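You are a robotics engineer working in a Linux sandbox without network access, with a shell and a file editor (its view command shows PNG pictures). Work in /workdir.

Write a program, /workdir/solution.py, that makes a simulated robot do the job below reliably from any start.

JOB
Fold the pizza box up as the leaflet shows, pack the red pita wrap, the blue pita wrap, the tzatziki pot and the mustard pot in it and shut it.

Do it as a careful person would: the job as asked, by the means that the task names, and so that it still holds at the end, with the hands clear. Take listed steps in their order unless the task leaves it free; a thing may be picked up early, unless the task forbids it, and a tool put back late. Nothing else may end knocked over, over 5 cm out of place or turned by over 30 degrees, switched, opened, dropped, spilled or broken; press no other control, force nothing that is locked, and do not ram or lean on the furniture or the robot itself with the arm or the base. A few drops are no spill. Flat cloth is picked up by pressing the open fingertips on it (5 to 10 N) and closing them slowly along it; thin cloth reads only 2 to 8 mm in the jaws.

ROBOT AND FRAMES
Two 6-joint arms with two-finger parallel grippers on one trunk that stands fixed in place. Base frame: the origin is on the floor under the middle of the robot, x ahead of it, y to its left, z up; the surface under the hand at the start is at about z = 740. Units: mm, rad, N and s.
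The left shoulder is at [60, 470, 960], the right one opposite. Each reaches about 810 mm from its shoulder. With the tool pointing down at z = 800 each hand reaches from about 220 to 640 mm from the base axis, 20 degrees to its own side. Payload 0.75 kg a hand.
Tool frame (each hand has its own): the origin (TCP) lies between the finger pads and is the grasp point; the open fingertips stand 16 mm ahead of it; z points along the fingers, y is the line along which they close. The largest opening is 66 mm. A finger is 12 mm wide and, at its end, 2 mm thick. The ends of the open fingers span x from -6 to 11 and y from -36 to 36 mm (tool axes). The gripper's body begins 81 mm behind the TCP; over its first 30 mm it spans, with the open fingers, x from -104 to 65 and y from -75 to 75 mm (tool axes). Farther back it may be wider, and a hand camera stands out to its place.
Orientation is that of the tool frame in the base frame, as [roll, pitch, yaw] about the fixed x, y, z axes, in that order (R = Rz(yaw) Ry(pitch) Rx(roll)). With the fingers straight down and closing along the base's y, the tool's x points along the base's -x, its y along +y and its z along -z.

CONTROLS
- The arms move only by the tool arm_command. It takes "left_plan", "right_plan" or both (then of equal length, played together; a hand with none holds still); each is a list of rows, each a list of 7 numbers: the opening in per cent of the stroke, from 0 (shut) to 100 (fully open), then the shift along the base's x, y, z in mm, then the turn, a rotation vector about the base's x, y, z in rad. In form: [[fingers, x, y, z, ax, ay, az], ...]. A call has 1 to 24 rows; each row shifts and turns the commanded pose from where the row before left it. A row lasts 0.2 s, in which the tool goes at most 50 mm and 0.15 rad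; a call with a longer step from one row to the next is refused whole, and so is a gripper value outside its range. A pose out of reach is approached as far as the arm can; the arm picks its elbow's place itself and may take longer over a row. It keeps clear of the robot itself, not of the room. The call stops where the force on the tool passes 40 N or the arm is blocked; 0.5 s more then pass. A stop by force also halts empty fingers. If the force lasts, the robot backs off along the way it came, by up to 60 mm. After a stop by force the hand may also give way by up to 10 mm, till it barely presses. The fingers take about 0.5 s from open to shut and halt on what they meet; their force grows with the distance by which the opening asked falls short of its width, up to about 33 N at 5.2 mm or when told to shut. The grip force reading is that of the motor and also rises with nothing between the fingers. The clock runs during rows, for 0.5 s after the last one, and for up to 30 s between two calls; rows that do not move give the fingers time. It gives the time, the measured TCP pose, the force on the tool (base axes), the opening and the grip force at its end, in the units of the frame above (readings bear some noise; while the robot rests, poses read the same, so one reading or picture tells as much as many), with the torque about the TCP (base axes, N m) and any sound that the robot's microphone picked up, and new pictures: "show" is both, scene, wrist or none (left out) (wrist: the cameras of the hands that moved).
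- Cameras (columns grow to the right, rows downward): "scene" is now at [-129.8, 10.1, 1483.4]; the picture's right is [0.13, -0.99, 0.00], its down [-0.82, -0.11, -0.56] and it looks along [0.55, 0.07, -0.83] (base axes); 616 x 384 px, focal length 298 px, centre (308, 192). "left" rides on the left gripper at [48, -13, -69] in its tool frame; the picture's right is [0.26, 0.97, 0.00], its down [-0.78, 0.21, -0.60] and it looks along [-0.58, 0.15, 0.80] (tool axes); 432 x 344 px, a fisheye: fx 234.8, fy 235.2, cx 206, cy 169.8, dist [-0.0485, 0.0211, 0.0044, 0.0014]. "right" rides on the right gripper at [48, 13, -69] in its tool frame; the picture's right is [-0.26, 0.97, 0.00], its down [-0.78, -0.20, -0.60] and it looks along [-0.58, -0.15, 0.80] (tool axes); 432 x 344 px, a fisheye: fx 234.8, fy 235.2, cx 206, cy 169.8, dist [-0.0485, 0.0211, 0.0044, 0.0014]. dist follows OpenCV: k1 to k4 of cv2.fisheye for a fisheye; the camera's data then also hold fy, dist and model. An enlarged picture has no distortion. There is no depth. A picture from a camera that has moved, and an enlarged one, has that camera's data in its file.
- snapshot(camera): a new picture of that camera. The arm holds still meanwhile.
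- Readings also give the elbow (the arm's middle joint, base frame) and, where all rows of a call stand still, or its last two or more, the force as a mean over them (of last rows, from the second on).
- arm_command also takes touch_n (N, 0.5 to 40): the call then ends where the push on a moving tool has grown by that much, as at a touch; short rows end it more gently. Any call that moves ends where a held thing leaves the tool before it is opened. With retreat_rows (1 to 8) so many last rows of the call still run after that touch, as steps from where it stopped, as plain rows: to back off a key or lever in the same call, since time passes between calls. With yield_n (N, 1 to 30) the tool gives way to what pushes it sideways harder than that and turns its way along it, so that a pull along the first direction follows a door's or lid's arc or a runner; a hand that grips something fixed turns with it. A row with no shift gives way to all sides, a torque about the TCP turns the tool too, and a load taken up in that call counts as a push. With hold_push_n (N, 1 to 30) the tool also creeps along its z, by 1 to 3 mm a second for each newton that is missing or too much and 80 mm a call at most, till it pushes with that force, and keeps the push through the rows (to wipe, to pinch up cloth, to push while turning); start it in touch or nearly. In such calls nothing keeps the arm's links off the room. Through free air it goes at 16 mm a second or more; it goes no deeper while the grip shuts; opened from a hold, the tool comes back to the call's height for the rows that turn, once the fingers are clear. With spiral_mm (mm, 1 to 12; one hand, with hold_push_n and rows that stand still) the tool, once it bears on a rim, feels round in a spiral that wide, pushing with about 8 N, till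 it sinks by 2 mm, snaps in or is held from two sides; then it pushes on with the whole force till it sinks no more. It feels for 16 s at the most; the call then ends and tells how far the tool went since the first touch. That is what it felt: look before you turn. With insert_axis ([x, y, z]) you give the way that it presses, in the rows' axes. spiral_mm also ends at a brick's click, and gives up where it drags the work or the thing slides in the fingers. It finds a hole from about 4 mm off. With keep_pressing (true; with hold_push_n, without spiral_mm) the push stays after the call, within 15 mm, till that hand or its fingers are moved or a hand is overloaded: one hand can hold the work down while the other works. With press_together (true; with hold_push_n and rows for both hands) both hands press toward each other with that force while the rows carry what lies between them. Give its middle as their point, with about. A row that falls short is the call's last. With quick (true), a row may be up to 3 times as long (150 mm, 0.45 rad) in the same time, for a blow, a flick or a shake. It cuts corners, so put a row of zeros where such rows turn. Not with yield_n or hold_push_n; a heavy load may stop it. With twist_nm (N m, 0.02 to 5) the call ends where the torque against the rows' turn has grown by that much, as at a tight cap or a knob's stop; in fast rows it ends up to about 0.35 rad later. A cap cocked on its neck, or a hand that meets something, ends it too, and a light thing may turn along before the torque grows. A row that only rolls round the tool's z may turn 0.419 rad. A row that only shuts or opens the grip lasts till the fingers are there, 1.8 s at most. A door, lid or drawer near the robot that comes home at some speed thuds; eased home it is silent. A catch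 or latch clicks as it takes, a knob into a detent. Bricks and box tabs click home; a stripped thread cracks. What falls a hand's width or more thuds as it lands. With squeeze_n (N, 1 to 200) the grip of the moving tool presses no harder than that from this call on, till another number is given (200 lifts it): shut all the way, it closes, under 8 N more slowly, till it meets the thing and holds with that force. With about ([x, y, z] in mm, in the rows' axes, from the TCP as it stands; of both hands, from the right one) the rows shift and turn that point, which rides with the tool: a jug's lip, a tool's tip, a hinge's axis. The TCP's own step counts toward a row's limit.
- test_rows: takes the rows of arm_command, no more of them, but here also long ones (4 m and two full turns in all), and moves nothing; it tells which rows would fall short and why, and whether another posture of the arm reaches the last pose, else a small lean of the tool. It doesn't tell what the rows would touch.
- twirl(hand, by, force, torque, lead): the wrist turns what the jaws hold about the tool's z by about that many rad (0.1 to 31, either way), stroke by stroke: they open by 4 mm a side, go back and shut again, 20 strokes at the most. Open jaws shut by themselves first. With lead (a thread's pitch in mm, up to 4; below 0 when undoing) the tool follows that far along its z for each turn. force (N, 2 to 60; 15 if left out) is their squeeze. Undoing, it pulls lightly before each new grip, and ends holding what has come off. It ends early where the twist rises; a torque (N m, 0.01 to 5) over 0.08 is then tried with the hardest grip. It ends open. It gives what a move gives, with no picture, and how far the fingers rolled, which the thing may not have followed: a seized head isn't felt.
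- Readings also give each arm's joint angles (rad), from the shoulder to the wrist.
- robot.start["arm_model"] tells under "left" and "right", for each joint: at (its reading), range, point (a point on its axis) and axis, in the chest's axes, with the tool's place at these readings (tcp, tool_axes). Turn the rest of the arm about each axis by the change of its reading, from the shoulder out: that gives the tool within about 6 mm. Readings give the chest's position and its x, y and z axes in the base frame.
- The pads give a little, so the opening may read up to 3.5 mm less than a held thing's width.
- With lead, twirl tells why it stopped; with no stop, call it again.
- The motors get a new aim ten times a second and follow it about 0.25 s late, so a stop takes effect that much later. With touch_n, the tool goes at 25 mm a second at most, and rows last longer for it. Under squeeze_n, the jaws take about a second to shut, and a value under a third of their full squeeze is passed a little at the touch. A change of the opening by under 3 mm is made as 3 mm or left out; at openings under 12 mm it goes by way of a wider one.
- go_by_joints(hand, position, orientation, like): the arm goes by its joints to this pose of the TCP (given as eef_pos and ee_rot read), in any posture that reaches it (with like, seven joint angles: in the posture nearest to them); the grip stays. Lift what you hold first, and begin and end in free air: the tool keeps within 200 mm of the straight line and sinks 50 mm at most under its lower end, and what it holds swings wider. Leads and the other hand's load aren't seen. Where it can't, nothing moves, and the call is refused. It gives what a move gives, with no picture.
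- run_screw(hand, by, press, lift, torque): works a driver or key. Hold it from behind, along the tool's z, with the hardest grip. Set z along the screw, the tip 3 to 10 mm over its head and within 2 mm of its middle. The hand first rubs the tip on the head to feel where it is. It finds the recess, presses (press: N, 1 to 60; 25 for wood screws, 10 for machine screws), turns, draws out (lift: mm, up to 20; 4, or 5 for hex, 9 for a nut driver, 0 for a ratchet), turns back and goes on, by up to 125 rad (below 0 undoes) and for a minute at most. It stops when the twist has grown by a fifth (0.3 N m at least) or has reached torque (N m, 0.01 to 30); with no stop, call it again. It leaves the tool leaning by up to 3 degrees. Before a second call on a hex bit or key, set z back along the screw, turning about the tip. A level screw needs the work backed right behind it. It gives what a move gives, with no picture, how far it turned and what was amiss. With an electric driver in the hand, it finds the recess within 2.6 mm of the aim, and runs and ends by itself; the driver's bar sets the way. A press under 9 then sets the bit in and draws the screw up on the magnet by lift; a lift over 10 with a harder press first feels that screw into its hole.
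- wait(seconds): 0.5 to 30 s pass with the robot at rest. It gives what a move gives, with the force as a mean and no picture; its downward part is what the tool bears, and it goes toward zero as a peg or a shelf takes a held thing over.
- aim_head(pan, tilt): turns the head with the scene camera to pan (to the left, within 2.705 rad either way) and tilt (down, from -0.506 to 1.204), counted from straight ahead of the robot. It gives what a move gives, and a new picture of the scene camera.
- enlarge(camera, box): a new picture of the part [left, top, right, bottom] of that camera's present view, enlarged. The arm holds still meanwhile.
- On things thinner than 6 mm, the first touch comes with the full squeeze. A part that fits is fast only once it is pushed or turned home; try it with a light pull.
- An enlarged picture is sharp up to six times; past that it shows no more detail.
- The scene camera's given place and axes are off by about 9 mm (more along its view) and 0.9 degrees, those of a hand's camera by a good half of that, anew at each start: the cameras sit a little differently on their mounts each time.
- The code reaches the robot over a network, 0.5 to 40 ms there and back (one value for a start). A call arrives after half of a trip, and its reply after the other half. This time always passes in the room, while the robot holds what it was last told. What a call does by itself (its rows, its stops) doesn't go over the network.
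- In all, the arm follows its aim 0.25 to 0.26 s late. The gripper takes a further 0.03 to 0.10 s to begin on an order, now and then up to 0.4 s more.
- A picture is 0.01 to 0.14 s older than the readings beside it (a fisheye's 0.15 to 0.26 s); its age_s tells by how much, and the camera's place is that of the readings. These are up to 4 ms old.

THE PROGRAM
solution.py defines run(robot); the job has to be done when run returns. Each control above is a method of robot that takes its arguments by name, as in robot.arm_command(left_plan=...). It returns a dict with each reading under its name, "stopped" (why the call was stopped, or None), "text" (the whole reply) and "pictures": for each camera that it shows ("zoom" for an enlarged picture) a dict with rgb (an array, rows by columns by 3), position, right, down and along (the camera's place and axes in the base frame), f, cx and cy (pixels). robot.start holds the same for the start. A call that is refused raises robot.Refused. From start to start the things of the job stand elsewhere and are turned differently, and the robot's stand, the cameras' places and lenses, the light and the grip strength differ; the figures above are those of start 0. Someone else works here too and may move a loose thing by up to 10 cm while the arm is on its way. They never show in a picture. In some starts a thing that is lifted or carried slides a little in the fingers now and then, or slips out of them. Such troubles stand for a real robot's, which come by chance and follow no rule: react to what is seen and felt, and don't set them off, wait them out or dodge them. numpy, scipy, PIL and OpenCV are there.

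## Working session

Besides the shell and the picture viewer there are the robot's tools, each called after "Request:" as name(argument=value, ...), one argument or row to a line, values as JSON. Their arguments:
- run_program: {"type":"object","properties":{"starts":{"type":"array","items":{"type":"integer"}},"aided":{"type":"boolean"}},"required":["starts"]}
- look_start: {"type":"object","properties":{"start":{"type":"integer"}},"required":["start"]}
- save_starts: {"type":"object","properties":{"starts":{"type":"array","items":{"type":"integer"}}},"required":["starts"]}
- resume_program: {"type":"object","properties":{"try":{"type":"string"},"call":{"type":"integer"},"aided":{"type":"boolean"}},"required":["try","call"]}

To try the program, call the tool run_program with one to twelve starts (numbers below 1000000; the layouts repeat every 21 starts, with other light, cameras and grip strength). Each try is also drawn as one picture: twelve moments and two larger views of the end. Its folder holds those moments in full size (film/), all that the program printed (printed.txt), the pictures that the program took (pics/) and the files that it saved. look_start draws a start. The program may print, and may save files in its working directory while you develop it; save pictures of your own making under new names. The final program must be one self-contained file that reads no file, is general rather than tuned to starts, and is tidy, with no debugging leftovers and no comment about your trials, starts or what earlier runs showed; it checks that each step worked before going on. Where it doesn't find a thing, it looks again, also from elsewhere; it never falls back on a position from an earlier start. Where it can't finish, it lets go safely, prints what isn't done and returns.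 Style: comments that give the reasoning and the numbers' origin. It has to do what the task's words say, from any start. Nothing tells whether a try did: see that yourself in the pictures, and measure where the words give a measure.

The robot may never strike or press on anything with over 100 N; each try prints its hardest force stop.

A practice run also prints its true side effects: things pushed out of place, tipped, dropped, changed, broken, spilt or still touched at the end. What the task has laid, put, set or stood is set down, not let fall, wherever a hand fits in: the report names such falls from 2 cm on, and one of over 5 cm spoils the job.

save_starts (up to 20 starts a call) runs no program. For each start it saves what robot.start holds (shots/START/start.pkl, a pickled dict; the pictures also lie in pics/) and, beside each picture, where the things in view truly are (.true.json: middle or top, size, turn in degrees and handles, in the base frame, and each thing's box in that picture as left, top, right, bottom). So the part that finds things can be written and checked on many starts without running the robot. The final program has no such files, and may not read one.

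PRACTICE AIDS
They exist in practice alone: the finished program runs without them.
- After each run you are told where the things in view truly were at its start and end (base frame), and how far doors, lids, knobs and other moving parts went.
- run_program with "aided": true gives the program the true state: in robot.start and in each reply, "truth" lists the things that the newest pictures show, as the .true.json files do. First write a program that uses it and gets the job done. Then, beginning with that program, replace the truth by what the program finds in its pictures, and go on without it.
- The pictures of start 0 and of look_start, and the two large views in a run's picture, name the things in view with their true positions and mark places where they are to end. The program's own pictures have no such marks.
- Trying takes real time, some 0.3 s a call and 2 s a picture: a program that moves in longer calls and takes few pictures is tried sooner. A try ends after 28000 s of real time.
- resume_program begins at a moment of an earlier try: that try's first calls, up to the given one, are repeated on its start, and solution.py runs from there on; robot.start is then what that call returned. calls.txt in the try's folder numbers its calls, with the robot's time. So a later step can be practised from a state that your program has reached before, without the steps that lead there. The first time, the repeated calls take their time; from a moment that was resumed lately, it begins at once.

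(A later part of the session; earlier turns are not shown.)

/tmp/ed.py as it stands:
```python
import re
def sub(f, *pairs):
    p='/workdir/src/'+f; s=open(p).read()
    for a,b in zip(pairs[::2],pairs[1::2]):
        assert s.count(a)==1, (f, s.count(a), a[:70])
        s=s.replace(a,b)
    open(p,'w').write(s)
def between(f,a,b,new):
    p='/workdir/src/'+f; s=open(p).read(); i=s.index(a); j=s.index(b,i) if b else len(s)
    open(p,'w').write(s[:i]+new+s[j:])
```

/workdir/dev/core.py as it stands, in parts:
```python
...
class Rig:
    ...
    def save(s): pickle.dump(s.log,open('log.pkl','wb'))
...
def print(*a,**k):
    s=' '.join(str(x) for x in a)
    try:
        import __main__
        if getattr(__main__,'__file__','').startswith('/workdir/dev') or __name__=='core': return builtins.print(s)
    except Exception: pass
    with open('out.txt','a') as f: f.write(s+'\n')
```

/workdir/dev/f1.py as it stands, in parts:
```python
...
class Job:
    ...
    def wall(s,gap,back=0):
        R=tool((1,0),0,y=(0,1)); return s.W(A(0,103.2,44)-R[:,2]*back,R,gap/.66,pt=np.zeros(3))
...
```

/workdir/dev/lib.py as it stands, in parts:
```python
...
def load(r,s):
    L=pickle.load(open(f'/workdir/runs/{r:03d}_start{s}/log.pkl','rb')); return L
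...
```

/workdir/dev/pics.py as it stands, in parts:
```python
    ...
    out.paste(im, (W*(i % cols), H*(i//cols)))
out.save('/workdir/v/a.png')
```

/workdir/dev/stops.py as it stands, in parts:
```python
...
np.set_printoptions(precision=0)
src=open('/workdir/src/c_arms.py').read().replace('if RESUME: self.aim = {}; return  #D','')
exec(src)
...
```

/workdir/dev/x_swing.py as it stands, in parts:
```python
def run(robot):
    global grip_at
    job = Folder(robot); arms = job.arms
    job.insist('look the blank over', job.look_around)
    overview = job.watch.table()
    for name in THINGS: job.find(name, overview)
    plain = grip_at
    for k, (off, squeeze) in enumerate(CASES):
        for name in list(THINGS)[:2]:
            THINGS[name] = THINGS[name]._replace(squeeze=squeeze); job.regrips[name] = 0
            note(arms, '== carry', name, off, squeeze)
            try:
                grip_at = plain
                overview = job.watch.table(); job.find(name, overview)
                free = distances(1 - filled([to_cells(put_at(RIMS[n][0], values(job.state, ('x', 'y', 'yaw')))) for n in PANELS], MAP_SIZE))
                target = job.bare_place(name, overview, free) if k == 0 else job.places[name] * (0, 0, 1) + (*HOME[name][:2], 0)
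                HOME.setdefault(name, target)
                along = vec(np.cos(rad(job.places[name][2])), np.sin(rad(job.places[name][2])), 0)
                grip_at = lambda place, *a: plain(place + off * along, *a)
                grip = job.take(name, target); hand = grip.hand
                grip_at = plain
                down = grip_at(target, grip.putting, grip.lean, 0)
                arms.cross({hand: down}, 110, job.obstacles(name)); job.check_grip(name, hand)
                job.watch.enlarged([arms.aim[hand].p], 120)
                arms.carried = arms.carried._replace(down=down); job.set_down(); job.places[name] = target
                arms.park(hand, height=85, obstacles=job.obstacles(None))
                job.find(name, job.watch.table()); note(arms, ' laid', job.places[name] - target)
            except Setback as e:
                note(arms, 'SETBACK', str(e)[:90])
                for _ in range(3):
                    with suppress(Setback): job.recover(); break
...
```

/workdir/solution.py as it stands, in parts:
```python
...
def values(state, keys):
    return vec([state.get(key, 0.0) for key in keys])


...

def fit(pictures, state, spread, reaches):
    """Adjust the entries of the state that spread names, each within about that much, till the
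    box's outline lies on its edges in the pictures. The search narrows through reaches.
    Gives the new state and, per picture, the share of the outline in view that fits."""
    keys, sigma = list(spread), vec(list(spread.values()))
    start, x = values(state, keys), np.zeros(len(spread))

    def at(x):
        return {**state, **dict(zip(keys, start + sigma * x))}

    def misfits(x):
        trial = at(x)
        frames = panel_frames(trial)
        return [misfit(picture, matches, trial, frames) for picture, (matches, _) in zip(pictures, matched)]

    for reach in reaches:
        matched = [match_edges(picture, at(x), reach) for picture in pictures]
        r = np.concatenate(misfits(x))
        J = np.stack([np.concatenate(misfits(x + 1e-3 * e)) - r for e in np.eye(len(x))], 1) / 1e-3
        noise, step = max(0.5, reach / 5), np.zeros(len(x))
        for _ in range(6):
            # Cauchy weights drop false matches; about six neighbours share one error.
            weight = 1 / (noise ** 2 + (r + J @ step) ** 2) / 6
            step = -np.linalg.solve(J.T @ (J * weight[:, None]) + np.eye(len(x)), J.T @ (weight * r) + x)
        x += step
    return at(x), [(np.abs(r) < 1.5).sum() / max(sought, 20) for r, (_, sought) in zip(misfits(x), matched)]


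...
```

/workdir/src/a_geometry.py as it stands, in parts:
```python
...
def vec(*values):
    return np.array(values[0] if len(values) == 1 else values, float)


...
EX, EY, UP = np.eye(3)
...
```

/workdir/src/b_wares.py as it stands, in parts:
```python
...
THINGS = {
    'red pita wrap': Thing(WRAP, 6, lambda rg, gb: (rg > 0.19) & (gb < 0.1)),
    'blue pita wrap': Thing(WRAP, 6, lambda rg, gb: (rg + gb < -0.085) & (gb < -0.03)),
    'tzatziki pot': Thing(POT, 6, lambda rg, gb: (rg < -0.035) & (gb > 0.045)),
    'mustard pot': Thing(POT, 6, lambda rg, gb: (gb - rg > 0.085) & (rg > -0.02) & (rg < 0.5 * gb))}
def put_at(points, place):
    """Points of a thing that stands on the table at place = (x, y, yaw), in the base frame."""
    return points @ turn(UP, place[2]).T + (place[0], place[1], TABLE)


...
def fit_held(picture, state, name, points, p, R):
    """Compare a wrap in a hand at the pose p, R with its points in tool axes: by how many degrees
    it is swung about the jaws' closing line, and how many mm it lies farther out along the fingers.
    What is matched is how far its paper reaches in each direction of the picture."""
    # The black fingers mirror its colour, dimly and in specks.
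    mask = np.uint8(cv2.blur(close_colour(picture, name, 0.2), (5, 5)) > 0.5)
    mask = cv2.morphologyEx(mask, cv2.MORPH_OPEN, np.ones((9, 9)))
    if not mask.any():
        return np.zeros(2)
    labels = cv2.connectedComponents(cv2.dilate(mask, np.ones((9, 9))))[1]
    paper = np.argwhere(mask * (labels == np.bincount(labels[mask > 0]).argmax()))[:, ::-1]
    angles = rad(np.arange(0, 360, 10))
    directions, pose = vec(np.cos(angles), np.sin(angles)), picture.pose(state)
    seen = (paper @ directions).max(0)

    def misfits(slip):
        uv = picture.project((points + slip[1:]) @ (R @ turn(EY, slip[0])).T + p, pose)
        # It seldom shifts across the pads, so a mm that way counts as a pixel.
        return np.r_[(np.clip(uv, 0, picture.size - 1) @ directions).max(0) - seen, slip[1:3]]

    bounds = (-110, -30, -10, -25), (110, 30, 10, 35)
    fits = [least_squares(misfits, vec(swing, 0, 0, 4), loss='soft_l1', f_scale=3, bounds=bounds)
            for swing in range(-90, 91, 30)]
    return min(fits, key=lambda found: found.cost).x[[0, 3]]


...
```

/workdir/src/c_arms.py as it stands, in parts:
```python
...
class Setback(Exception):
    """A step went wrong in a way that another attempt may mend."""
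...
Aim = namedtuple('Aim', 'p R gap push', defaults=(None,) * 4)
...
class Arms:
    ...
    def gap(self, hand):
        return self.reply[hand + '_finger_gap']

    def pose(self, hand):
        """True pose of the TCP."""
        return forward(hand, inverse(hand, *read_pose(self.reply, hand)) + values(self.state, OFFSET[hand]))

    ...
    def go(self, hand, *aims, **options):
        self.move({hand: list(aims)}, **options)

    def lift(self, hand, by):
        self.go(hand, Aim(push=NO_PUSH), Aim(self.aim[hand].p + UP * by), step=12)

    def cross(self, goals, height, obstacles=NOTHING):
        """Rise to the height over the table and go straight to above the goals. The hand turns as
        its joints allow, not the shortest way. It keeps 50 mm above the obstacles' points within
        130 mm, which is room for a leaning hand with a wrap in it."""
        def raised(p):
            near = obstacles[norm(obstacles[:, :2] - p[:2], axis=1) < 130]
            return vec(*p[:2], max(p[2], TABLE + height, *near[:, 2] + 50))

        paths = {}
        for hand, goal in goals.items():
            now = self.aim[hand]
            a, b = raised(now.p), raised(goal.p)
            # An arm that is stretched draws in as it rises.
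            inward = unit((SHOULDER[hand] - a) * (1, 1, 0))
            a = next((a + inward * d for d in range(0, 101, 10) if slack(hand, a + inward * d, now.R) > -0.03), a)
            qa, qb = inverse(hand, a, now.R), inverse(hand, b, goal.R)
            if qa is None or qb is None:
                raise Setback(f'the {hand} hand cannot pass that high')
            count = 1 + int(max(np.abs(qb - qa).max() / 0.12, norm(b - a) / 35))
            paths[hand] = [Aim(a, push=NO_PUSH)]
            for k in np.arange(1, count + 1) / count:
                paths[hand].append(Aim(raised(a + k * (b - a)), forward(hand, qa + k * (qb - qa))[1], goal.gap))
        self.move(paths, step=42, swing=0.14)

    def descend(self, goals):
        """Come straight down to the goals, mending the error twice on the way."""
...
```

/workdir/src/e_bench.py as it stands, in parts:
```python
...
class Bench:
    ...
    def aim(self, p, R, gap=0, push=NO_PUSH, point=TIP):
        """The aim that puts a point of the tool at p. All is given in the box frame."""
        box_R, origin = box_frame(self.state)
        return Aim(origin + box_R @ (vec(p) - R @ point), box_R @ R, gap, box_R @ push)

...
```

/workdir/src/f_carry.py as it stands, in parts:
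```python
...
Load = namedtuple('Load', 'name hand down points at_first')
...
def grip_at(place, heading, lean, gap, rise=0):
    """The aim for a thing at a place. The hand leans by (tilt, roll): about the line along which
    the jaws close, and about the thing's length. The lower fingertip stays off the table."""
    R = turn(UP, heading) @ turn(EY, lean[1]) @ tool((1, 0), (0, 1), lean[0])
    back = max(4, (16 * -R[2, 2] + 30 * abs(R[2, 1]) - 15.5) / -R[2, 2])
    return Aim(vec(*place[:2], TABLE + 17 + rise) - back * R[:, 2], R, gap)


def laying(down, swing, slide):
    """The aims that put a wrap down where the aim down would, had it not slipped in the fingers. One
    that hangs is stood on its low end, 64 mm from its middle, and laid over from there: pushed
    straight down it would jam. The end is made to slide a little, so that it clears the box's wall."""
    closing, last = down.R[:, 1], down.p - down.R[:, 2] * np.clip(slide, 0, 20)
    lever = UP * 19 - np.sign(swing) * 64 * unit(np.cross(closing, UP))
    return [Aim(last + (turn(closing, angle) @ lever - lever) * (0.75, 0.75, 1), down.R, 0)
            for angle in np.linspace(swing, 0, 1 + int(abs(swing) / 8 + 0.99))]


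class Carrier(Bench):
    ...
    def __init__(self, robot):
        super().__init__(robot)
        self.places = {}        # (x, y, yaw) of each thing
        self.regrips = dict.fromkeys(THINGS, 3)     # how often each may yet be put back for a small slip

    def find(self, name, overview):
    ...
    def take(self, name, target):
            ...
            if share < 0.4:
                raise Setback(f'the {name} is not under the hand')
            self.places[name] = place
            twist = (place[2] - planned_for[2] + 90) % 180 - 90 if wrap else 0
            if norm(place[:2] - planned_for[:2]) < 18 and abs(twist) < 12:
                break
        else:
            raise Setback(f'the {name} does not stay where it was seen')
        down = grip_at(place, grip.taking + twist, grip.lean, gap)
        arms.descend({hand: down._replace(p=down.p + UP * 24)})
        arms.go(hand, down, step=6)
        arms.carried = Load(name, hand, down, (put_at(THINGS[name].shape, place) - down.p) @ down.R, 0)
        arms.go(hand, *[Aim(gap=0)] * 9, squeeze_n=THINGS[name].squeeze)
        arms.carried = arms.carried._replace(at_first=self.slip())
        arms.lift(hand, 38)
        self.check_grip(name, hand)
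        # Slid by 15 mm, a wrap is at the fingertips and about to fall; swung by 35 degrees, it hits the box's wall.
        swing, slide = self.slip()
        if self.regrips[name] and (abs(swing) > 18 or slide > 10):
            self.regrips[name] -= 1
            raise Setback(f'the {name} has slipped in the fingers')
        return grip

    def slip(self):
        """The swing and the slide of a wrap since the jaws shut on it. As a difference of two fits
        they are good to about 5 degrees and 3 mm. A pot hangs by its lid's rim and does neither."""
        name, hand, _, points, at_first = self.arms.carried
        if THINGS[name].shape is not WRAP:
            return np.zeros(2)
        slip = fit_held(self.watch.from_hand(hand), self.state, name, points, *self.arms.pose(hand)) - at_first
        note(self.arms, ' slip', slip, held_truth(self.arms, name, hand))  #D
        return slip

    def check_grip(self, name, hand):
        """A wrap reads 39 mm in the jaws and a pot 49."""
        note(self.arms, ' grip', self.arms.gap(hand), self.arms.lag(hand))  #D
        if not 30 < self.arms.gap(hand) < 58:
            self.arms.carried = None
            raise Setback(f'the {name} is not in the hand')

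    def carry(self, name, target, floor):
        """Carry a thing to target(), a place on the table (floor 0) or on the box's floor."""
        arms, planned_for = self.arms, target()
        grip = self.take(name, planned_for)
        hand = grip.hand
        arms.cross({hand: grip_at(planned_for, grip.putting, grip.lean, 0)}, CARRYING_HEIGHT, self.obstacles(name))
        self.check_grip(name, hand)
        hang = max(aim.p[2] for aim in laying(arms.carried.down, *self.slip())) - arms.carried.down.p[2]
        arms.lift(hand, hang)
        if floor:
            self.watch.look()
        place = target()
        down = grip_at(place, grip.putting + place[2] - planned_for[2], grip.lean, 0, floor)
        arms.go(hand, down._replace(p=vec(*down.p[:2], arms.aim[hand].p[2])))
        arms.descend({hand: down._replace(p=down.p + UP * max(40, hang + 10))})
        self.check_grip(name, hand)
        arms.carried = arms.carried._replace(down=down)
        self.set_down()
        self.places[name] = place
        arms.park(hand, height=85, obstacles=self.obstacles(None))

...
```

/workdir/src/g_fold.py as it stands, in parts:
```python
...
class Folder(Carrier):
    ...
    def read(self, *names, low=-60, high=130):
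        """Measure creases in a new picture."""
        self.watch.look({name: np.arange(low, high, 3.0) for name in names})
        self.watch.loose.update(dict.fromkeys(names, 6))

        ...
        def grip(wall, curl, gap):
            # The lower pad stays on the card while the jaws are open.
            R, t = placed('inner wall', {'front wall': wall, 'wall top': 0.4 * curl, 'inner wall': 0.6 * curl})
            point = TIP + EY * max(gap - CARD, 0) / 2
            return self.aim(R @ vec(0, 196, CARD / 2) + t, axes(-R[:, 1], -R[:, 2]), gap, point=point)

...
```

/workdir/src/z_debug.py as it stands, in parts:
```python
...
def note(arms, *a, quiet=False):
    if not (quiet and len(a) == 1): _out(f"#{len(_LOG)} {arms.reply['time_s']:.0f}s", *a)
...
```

```bash
cd /workdir; for s in 106 114; do echo --- $s; grep -E "== carry| slip|laid|SETBACK|STOP|wrist " runs/090_start$s/out.txt | sed -E 's/ +/ /g; s/^#([0-9]+) [0-9]+s/\1/; s/pita wrap //; s/(wrist [a-z]+ [a-z]+ \([^)]*\)).*/\1/' | cut -c1-110 | awk '{ if ($2=="==") printf "\n%s", $0; else printf " | %s", $0 }' | sed -E 's/\| [0-9]+ slip/|/g; s/== carry//; s/\.0//g' | cut -c1-400; echo; done
```

```text
--- 106

100  red 0 6 | 105 wrist red left (-40, -10) | [-2.3 35. ] in=[-9.8 -1.6 11.7] tilt=1 z=[740, 774] | [-0.9 -0. ] in=[-10.3 -1.7 11.1] tilt=1 z=[771, 806] | [-0.7 -0. ] in=[-7.2 -3.9 9.4] tilt=1 z=[824, 859] | 120 laid [ 9.2 -3.1 -0.4]
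120  blue 0 6 | 125 wrist blue right (0, 0) | [-14.8 15.7] in=[-0.5 -5.6 2.9] tilt=0 z=[740, 774] | [-0.1 -0.6] in=[-0.6 -5.7 2.6] tilt=0 z=[777, 811] | [-0.3 -0.1] in=[-4.8 -2.6 2.8] tilt=1 z=[826, 862] | 140 laid [ 0.4 -2.3 -0.1]
140  red -20 4 | 145 wrist red left (0, 0) | [-2.8 -5.7] in=[14.6 -5. -2.5] tilt=0 z=[740, 774] | [-24. -1.9] in=[16.2 -4.2 7.7] tilt=32 z=[740, 841] | [-54.3 -2.2] in=[13.6 -5.5 19.6] tilt=65 z=[758, 896] | 160 laid [ 3.7 2.4 -1.5]
160  blue -20 4 | 165 wrist blue right (0, 0) | [-9. 1.6] in=[14.8 -2.2 2. ] tilt=0 z=[740, 774] | [-21.5 -6.8] in=[16.3 -3.1 11.6] tilt=27 z=[740, 833] | [-35.7 -6. ] in=[12. -2.5 25.5] tilt=64 z=[753, 890] | 180 laid [20.6 14.8 -0.4]
180  red 25 4 | 185 wrist red left (0, 0) | [-1.1 7.1] in=[-26.7 -4.2 0.3] tilt=0 z=[740, 774] | [ 54.1 -32.1] in=[-28. -5. 9.7] tilt=19 z=[748, 824] | [ 41.9 -20.7] in=[-26.4 -4.3 18.7] tilt=35 z=[778, 883] | 200 laid [ 22.9 -15.5 -0.1]
200  blue 25 4 | 205 wrist blue right (0, 0) | [-3.9 15.1] in=[-26.5 -2.5 3.2] tilt=0 z=[740, 774] | [ 45.3 -28.9] in=[-26.3 -2.2 17. ] tilt=27 z=[735, 827] | [ 3.9 -15.1] in=[-18.8 -2.8 33.8] tilt=65 z=[748, 885] | 220 laid [ -13.9 -17.8 -360.1]
220  red -35 4 | 225 wrist red left (5, 0) | [-2.1 -0.8] in=[-27.4 4.1 -1.9] tilt=0 z=[740, 774] | [22.5 -0.8] in=[-28.3 4.1 12.8] tilt=22 z=[740, 823] | [63.1 -1.7] in=[-16.9 4.6 38.6] tilt=63 z=[740, 877] | 240 laid [-20. 31.4 -1.1]
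240  blue -35 4 | 245 wrist blue right (0, 0) | [-2.3 5.2] in=[-27.5 2.9 2.5] tilt=0 z=[740, 774] | [21.1 -3.6] in=[-28.1 3.5 16.7] tilt=20 z=[740, 819] | [47.1 -5.4] in=[-25.6 -2.5 41.3] tilt=59 z=[740, 875] | 261 laid [-27.6 -27.1 179.9]
261  red 40 4 | 266 wrist red left (0, 0) | [-6.5 -1.9] in=[49.1 4.8 0.2] tilt=0 z=[740, 774] | [-9.7 11.6] in=[49.1 3.7 17.8] tilt=22 z=[735, 819] | [-53. 5.2] in=[24.4 -4.6 43.3] tilt=59 z=[737, 872] | 282 laid [-30.3 35.6 178. ]
282  blue 40 4 | 287 wrist blue right (0, 0) | [-3.9 17.4] in=[-28.5 3. 1.7] tilt=0 z=[740, 774] | [ 46.4 -42.4] in=[-28.6 3.1 18.5] tilt=24 z=[735, 821] | [ 3.9 -17.4] in=[-14. 3.3 42.8] tilt=65 z=[738, 876] | 302 laid [25.6 28.4 -0.4]
302  red -10 3 | 307 wrist red left (0, 0) | [-5.1 3.7] in=[12.6 4.3 3.3] tilt=0 z=[740, 774] | [0.1 0.3] in=[12.9 3.5 3.1] tilt=0 z=[776, 811] | [-0.6 0.7] in=[13.2 4.5 3.1] tilt=0 z=[829, 863] | 322 laid [ 7.3 -6.1 360.9]
322  blue -10 3 | 327 wrist blue right (0, 0) | [-10.6 7.4] in=[17.6 2.3 4.6] tilt=0 z=[740, 774] | [-2.6 -1.5] in=[17.4 2.2 4.6] tilt=2 z=[774, 813] | [-5.7 -2.2] in=[18.6 2.2 6.5] tilt=6 z=[820, 867] | 342 laid [-7. -7.8 0.3]
342  red 14 3 | 347 wrist red left (0, 0) | [-1.7 5.6] in=[-7.9 4.4 2. ] tilt=0 z=[740, 774] | [ 5.7 -0.2] in=[-8.3 4.7 3.1] tilt=3 z=[771, 813] | [4.8 6.7] in=[-8.9 4.9 3.9] tilt=5 z=[820, 865] | 362 laid [-5.1 10.9 -0.7]
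362  blue 14 3 | 367 wrist blue right (0, 0) | [-9.9 18.8] in=[-6.6 2.9 4.3] tilt=0 z=[740, 774] | [11.2 -2.3] in=[-7.2 2.9 7.2] tilt=8 z=[765, 818] | [16.4 -4.7] in=[-8. 2.6 8.2] tilt=10 z=[813, 871] | 382 laid [ 7.8 8.9 -0.7]
382  red 0 2 | 387 wrist red left (0, 0) | [-2.8 3. ] in=[5.5 4.2 1.2] tilt=0 z=[740, 774] | [ 0. -0.2] in=[6.4 4.3 0.9] tilt=0 z=[778, 812] | [-1.3 1.5] in=[6.4 5.1 2. ] tilt=1 z=[828, 863] | 402 laid [ 2.6 -1.8 0.8]
402  blue 0 2 | 407 wrist blue right (0, 0) | [-15.6 16.9] in=[3.7 3.1 2.9] tilt=0 z=[740, 774] | [ 0.2 -1.3] in=[3.9 2.7 2.5] tilt=0 z=[778, 812] | [ 0.6 -1.2] in=[3.9 2.7 3.1] tilt=1 z=[830, 866] | 422 laid [-1.1 0.3 -1.2]
422  red 6 2 | 427 wrist red left (0, 0) | [-1.7 3.9] in=[-1.4 4.6 1.7] tilt=0 z=[740, 774] | [1.4 1.4] in=[-2.5 4.7 1.4] tilt=2 z=[774, 813] | [1.4 1.4] in=[-2.7 4.7 2.3] tilt=2 z=[826, 865] | 442 laid [-3.1 6.4 -1.3]
442  blue 6 2 | 447 wrist blue right (0, 0) | [-8.5 10.6] in=[1.7 2.3 3.2] tilt=0 z=[740, 774] | [0.7 3.5] in=[1.2 2.9 7.2] tilt=1 z=[772, 809] | [1.6 9.2] in=[ 0.2 2.7 11.9] tilt=3 z=[812, 854] | 458 STOP stopped in row 5 (right hand): the held thing left the tool; the commanded pose is now the measured o | 458 SETBACK stopped in row 5 (right hand): the held thing left the tool; the commanded pos

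--- 114

97  red 0 6 | 102 wrist red left (0, 0) | 105 wrist red left (0, 0) | [-6.7 12.8] in=[10.3 8.1 2.7] tilt=0 z=[740, 774] | [-0.5 0.1] in=[11.1 7.4 2.5] tilt=0 z=[775, 810] | [-0.5 -0.8] in=[13.1 3. 2.8] tilt=0 z=[827, 862] | 120 laid [ 13. 8. 180.3]
120  blue 0 6 | 125 wrist blue right (0, 0) | [-10.4 7.8] in=[3. 3.7 3.9] tilt=0 z=[740, 774] | [-1.3 1.5] in=[2.8 2.6 4. ] tilt=0 z=[776, 810] | [-1.2 1.4] in=[1. 3.1 3.9] tilt=0 z=[827, 861] | 140 laid [ 4.1 0.8 180.2]
140  red -20 4 | 145 wrist red left (0, 0) | [-7.1 -0.8] in=[33. 3. -0.3] tilt=0 z=[740, 774] | [-18.5 -2. ] in=[35.1 2.4 8.7] tilt=25 z=[740, 829] | [-33.1 -0.9] in=[32.5 2.1 16.5] tilt=45 z=[768, 888] | 160 laid [-10.1 4.1 -0. ]
160  blue -20 4 | 165 wrist blue right (0, 0) | [0.2 3.2] in=[27.1 2.9 4.2] tilt=0 z=[740, 774] | [-22. -1.1] in=[27.9 3.5 14.9] tilt=25 z=[740, 828] | [-52.2 -7.4] in=[22.7 2.5 31.1] tilt=65 z=[752, 889] | 180 laid [3.4 1. 0.2]
180  red 25 4 | 185 wrist red left (0, 0) | [ 0.9 11.1] in=[-12.1 2.6 3.6] tilt=0 z=[740, 774] | [ 54.2 -36.1] in=[-11.6 2.5 16.3] tilt=25 z=[735, 824] | [ -0.9 -11.1] in=[ 0.8 2.3 37.4] tilt=65 z=[742, 880] | 200 laid [40.4 4.2 -0.3]
200  blue 25 4 | 205 wrist blue right (0, 0) | [0.3 1.6] in=[-22.4 1.5 3.6] tilt=0 z=[740, 774] | [ 1.3 33.4] in=[-22.6 2.2 42.2] tilt=0 z=[740, 774] | 213 SETBACK the blue is not in the hand
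215  red -35 4 | 220 wrist red left (-5, 0) | [-5.4 0.9] in=[48.9 3.8 -2.4] tilt=0 z=[740, 774] | [-15.7 3.9] in=[49.6 2.6 10.6] tilt=21 z=[740, 821] | [-62. -0.4] in=[33.6 1.6 39.1] tilt=73 z=[740, 880] | 235 laid [ 66.1 50.1 214.2]
235  blue -35 4 | 240 wrist blue right (0, 0) | [1.4 1.7] in=[36.6 2.4 4.7] tilt=0 z=[740, 774] | [-6.5 33.3] in=[39.2 2.8 43.2] tilt=0 z=[740, 774] | 248 SETBACK the blue is not in the hand
250  red 40 4 | 255 wrist red left (20, 0) | 258 wrist red left (0, 0) | 262 wrist red left (0, 0) | 262 SETBACK the red does not stay where it was seen
264  blue 40 4 | 269 wrist blue right (0, 0) | [1.2 1.3] in=[-35.6 1.1 3.6] tilt=0 z=[740, 774] | [ 1.1 33.7] in=[-36. 1.8 42.5] tilt=0 z=[740, 774] | 277 SETBACK the blue is not in the hand
279  red -10 3 | 284 wrist red left (5, 0) | 287 wrist red left (0, 0) | 287 SETBACK the red is not under the hand
289  blue -10 3 | 294 wrist blue right (0, 0) | [-3.4 -1.1] in=[12.7 2.2 4.1] tilt=0 z=[740, 774] | [-2.4 36.1] in=[11.8 3.2 42.4] tilt=0 z=[740, 774] | 302 SETBACK the blue is not in the hand
304  red 14 3 | 309 wrist red left (10, 0) | 313 wrist red left (0, 0) | 313 SETBACK the red is not under the hand
315  blue 14 3 | 320 wrist blue right (0, 0) | [-0.8 2. ] in=[-12.7 2.5 3.9] tilt=0 z=[740, 774] | [12.7 33. ] in=[-9.8 3. 30.3] tilt=15 z=[735, 803] | [53.1 9.3] in=[ 2.8 3.2 42. ] tilt=56 z=[742, 874] | 335 laid [27.2 2.1 0.4]
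335  red 0 2 | 340 wrist red left (0, 0) | [-20.8 13.2] in=[ 3.1 -12.8 -2.3] tilt=90 z=[740, 784] | 346 SETBACK the red is not in the hand
348  blue 0 2 | 353 wrist blue right (0, 0) | [-13.3 11.1] in=[2. 3.6 4.1] tilt=0 z=[740, 774] | [-0.1 -0.1] in=[1.4 3.2 4.6] tilt=0 z=[777, 811] | [-0. 0.1] in=[2.1 3.3 3.6] tilt=0 z=[829, 864] | 368 laid [ 6.7 1.7 -0.1]
368  red 6 2 | 373 wrist red left (0, 0) | [-19.7 17.1] in=[ -1.4 -12.1 -2.5] tilt=90 z=[740, 784] | [ 2.8 -0.9] in=[ -2.1 -12.6 -3.3] tilt=89 z=[774, 821] | [3.5 1.2] in=[ -2.7 -13.6 -3. ] tilt=90 z=[823, 872] | 388 laid [ 9.3 6.1 -1.5]
388  blue 6 2 | 393 wrist blue right (0, 0) | [-4.6 4.8] in=[-6.6 1.9 3.9] tilt=0 z=[740, 774] | [ 6.8 30.2] in=[-6.1 3.2 42.8] tilt=0 z=[740, 774] | 401 SETBACK the blue is not in the hand
```

```bash
cd /workdir; cat > /tmp/t7.py <<'E'
import sys, pickle, re; sys.path.insert(0,'/workdir')
from solution import *
from PIL import Image
rows=[]
for s in (106,114):
    L = pickle.load(open(f'/workdir/runs/090_start{s}/log.pkl','rb'))
    for l in open(f'/workdir/runs/090_start{s}/out.txt'):
        n=int(l.split()[0][1:])
        if ' slip ' in l:
            t=re.search(r'tilt=(\d+)',l)
            if t and 15<int(t[1])<85: rows.append((s,n,l.split('slip')[1].split(']')[0],t[1],next(iter(L[n-1]['r']['pictures'].values()))['rgb']))
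rows=[r for r in rows if float(r[2].replace('[','').split()[0])>-1][:15]
out = Image.new('RGB',(260*5,207*3))
for i,r in enumerate(rows):
    im=r[4].copy(); cv2.putText(im,f'{r[0]} {r[1]} {r[2]} t{r[3]}',(4,22),0,0.7,(0,255,0),2)
    out.paste(Image.fromarray(im).resize((260,207)),(260*(i%5),207*(i//5)))
out.save('/workdir/v/a.png')
E
python3 /tmp/t7.py; python3 - <<'E'
import pickle,glob,re
import numpy as np
for f in sorted(glob.glob('/workdir/runs/085_start*'))[:6]:
    try: L=pickle.load(open(f+'/log.pkl','rb'))
    except Exception as e: print(f,'no log'); continue
    out=[];on=None
    for e in L:
        if not e: continue
        q=e['kw'].get('squeeze_n')
        if q in (4,6) and e['name']=='arm_command':
            h='left' if 'left_plan' in e['kw'] else 'right'
            if 30<e['r'][h+'_finger_gap']: on=h; zs=[]
        elif q==200 and on: out.append(int(max(zs)-740)); on=None
        if on and 'left_eef_pos' in e['r']: zs.append(e['aim'][on][0][2])
    print(f[-12:],out)
E
grep -n "WALL\b\|^CARD\|^HEIGHT" src/a_geometry.py | head; sed -n 140,178p src/a_geometry.py
```

```text
085_start100 [76, 84, 81, 101, 101, 101, 101]
085_start103 [76, 76, 101, 81, 101, 101, 101]
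/085_start84 [76, 84, 101, 101, 101, 101, 101]
/085_start85 [82, 76, 101, 101, 101, 101]
/085_start87 [76, 76, 101, 101, 101, 101, 101]
/085_start91 [75, 84, 76]
140:CARD = 3.2      # thickness
CARD = 3.2      # thickness
Panel = namedtuple('Panel', 'parent hinge out corners')


def blank_panels():
    """The blank's panels as measured flat: each with the panel it hangs on, a point of that
    crease, the direction from the crease to its free edge, and its corners."""
    def both(half):
        return half + [(-x, y) for x, y in half[::-1]]

    panels = {
        'floor': (None, (0, 0), (0, 1), both([(101.5, 106.5), (101.5, -106.5)])),
        'front wall': ('floor', (0, 106.5), (0, 1), both([(103, 155.7), (103, 106.5)])),
        'wall top': ('front wall', (0, 155.7), (0, 1), both([(99.6, 162.4), (99.8, 155.7)])),
        'inner wall': ('wall top', (0, 162.4), (0, 1),
                       both([(40, 211), (41, 214), (73, 214), (74, 211), (96.5, 211), (99.6, 162.4)])),
        'back wall': ('floor', (0, -106.5), (0, -1), both([(103, -106.5), (103, -155.6)])),
        'lid': ('back wall', (0, -155.6), (0, -1), both([(98.3, -155.6), (98.3, -359.5)])),
        'lid flap': ('lid', (0, -358.6), (0, -1), both([(91.8, -358.6), (80.5, -400.5)]))}
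    for side, s in (('far', 1), ('near', -1)):
        def mirror(corners):
            return [(s * x, y) for x, y in corners][::s]

        wall = side + ' side'
        panels[wall] = ('floor', (s * 101.5, 0), (s, 0),
                        mirror([(151.2, 104), (151.2, -104), (101.5, -104), (101.5, 104)]))
        panels[side + ' front ear'] = (wall, (s * 127, 103.3), (0, 1), mirror(
            [(105, 164.5), (140.5, 164.5), (149.7, 144), (149.7, 103.3), (104.7, 103.3)]))
        panels[side + ' back ear'] = (wall, (s * 127, -103.3), (0, -1), mirror(
            [(149.7, -103.3), (149.7, -141), (140.5, -161), (104.5, -161), (104.7, -103.3)]))
        panels[side + ' wing'] = ('lid', (s * 97, -270), (s, 0), mirror(
            [(97, -162.5), (108, -167), (119, -178), (130, -193), (138.2, -208), (138.2, -337.5), (97, -352.5)]))
    return {name: Panel(parent, vec(*hinge, CARD / 2), vec(*out, 0), vec(corners))
            for name, (parent, hinge, out, corners) in panels.items()}


PANELS = blank_panels()
CREASES = [name for name in PANELS if name != 'floor']
```

View /workdir/v/a.png

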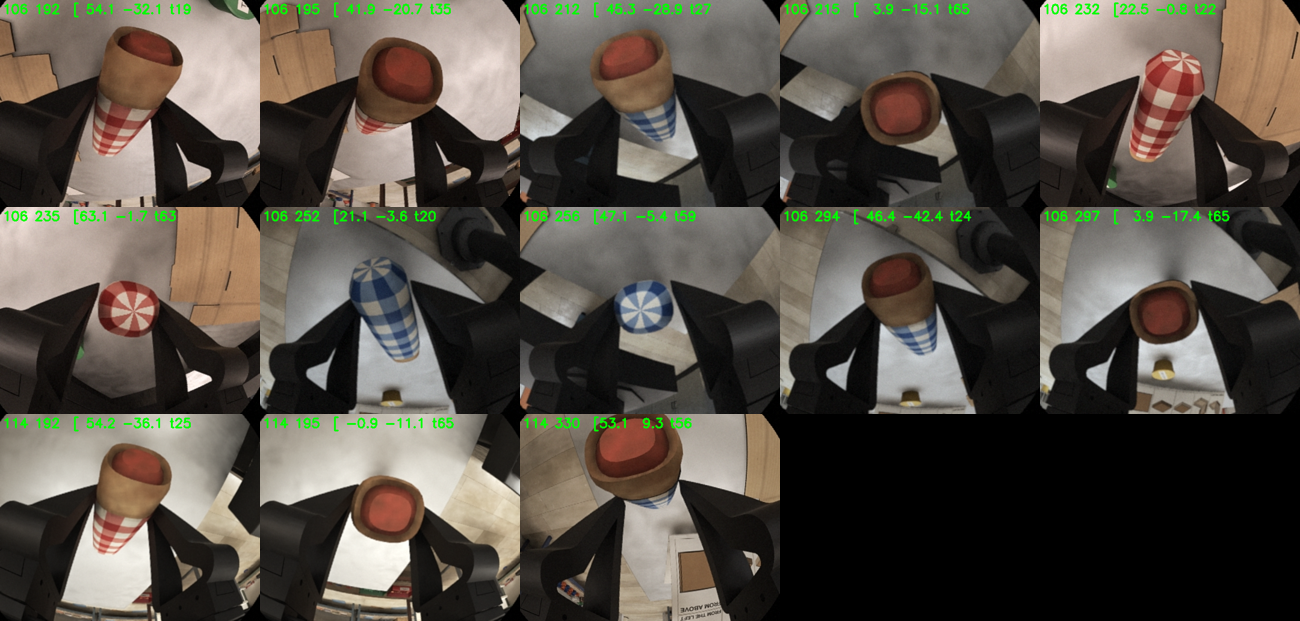

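```bash
cd /workdir; grep -E "^#(20[6-9]|21[0-3]|24[3-8]) .*(grip|STOP)" runs/090_start114/out.txt | cut -c1-80; cat > /tmp/e2.py <<'E'
exec(open('/workdir/dev/ed.py').read())
sub('b_wares.py', '''        return np.zeros(2)
''', '''        return vec(60, 0)   # swung so far, the bread points at the camera and hides the paper
''')
sub('c_arms.py', '''It keeps 50 mm above the obstacles' points within
        130 mm, which is room for a leaning hand with a wrap in it."""''', '''It keeps 42 mm above the obstacles' points within
        130 mm: a wrap hangs 21 mm below the TCP, and the camera of a leaning hand up to 32."""''',
'*near[:, 2] + 50', '*near[:, 2] + 42')
sub('f_carry.py', 'np.clip(slide, 0, 20)', 'max(slide, 0)',
'''        self.regrips = dict.fromkeys(THINGS, 3)     # how often each may yet be put back for a small slip
''', '''        # A wrap that hangs 13 mm low is near to falling from the fingertips or to striking the box's wall.
        self.bearable_hang = dict.fromkeys(THINGS, 13)
''',
'''        # Slid by 15 mm, a wrap is at the fingertips and about to fall; swung by 35 degrees, it hits the box's wall.
        swing, slide = self.slip()
        if self.regrips[name] and (abs(swing) > 18 or slide > 10):
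            self.regrips[name] -= 1
''', '''        if self.hang() > self.bearable_hang[name]:
            self.bearable_hang[name] += 3       # should it never hold better, it has to go as it is
''',
'''    def check_grip(self, name, hand):
        """A wrap reads 39 mm in the jaws and a pot 49."""''', '''    def hang(self):
        """How much lower than it should a thing hangs in the hand."""
        down = self.arms.carried.down
        return max(aim.p[2] for aim in laying(down, *self.slip())) - down.p[2]

    def check_grip(self, name, hand):
        """A wrap reads 37 mm in the jaws, or 29 if it lay on its side, and a pot 49."""''',
'if not 30 < self.arms.gap(hand) < 58', 'if not 25 < self.arms.gap(hand) < 58',
'''        hang = max(aim.p[2] for aim in laying(arms.carried.down, *self.slip())) - arms.carried.down.p[2]
        arms.lift(hand, hang)
''', '''        extra = max(self.hang() - 15, 0)
        arms.lift(hand, extra)
''', 'UP * max(40, hang + 10)', 'UP * (30 + extra)')
E
python3 /tmp/e2.py; python3 - <<'E'
import pickle
L=pickle.load(open('/workdir/runs/090_start114/log.pkl','rb'))
for i in list(range(207,214))+list(range(342,347))+list(range(376,382)):
    e=L[i]; r=e['r']; h='right' if i<300 else 'left'
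    if h+'_finger_gap' in r: print(i+1,e['name'],r['time_s'],r[h+'_finger_gap'],r[h+'_grip_force'],r[h+'_eef_pos'][2],r[h+'_wrist_force'])
E
```

```text
#211 262s  grip 47.6 [ 0.1  0.3 -0.3]
#213 263s  grip 26.7 [-0.   0.2 -1.1]
#246 311s  grip 41.6 [-0.7 -0.3 -1.1]
#248 312s  grip 20.7 [-2.4 -1.5 -1.6]
208 arm_command 253.1 65.5 0.0 756.4 [0.9, -0.1, 2.7]
209 arm_command 260.2 60.7 3.2 756.1 [1.1, -0.3, 8.5]
211 arm_command 261.8 47.6 0.1 794.9 [-0.9, 0.1, -3.0]
213 arm_command 263.2 26.7 0.0 846.5 [-4.1, -0.1, -0.6]
214 arm_command 266.1 39.1 0.1 917.2 [0.3, -0.1, -3.4]
343 arm_command 454.1 66.0 0.0 765.0 [0.3, -0.3, 3.2]
344 arm_command 458.4 30.1 3.0 762.9 [-0.3, -0.1, 4.4]
346 arm_command 460.0 29.9 2.7 797.7 [-0.7, 1.0, -4.3]
347 arm_command 463.0 42.1 0.1 870.6 [-1.3, 0.1, -2.9]
377 arm_command 502.2 30.8 1.6 762.7 [-3.6, 0.5, 2.4]
379 arm_command 503.8 30.6 1.6 797.8 [-0.4, 0.0, -5.2]
381 arm_command 505.4 30.6 1.2 848.0 [-6.7, 0.3, -1.7]
```

```bash
cd /workdir; cat > /tmp/e3.py <<'E'
exec(open('/workdir/dev/ed.py').read())
between('f_carry.py', "        down = grip_at(place, grip.taking + twist", "    def slip(self)", '''        self.pick_up(name, hand, grip_at(place, grip.taking + twist, grip.lean, gap))
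        return grip

    def pick_up(self, name, hand, down):
        """Far from the blank, on which it was calibrated, a hand may be 10 mm off in height. Too high,
        it only nips the thing; standing on the table, its fingers do not close under so light a
        squeeze. So it feels for the table first, and grips 4 mm above it."""
        arms, points = self.arms, (put_at(THINGS[name].shape, self.places[name]) - down.p) @ down.R
        arms.descend({hand: down._replace(p=down.p + UP * 24)})
        arms.go(hand, down, Aim(down.p - UP * 13), Aim(), step=6)
        note(arms, ' felt', arms.pose(hand)[0] - down.p, arms.reply[hand + '_wrist_force'])  #D
        down = down._replace(p=vec(*down.p[:2], arms.pose(hand)[0][2] + 4))
        arms.go(hand, Aim(down.p + UP * 4), down, step=4)
        arms.carried = Load(name, hand, down, points, 0)
        arms.go(hand, *[Aim(gap=0)] * 9, squeeze_n=THINGS[name].squeeze)
        self.check_grip(name, hand)
        arms.carried = arms.carried._replace(at_first=self.slip())
        arms.lift(hand, 38)
        self.check_grip(name, hand)
        if self.hang() > self.bearable_hang[name]:
            self.bearable_hang[name] += 3       # should it never hold better, it has to go as it is
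            raise Setback(f'the {name} has slipped in the fingers')

''')
E
python3 /tmp/e3.py
sed -i 's/; job.regrips\[name\] = 0//; s/list(THINGS)\[:2\]/list(THINGS)[:2 + 2 * (k == 0)]/; s/arms.cross({hand: down}, 110/arms.cross({hand: down}, 90/' dev/x_swing.py
cat > dev/sw.sh <<'E'
r=$1; shift
for s in $@; do echo; echo --- $s; grep -E "== carry| slip|laid|SETBACK|STOP|wrist |felt| grip " runs/${r}_start$s/out.txt | sed -E 's/ +/ /g; s/^#([0-9]+) [0-9]+s/\1/; s/pita wrap //; s/wrist [a-z]+ (pot )?([a-z]+ \([^)]*\)).*/\2/; s/ z=\[.*//; s/in=\[.* ([-0-9.]+) ?\] tilt=/z\1 t/; s/(grip [0-9]+).* ([-0-9.]+) ?\]/\1\/\2/; s/felt \[.* ([-0-9.]+) ?\] \[.* ([-0-9.]+)\]/felt \1 F\2/' | cut -c1-80 | awk '{ if ($2=="==") printf "\n%s", $0; else {$1=""; printf " |%s", $0} }' | sed -E 's/\| slip/|/g; s/== carry//; s/\.[0-9]? ?\]/]/g; s/\[ /[/g' | cut -c1-300; done
E
bash dev/mk.sh "$(cat dev/x_swing.py)" "CASES = [(0,6),(0,6),(0,6)]"
```

```text
(no output)
```

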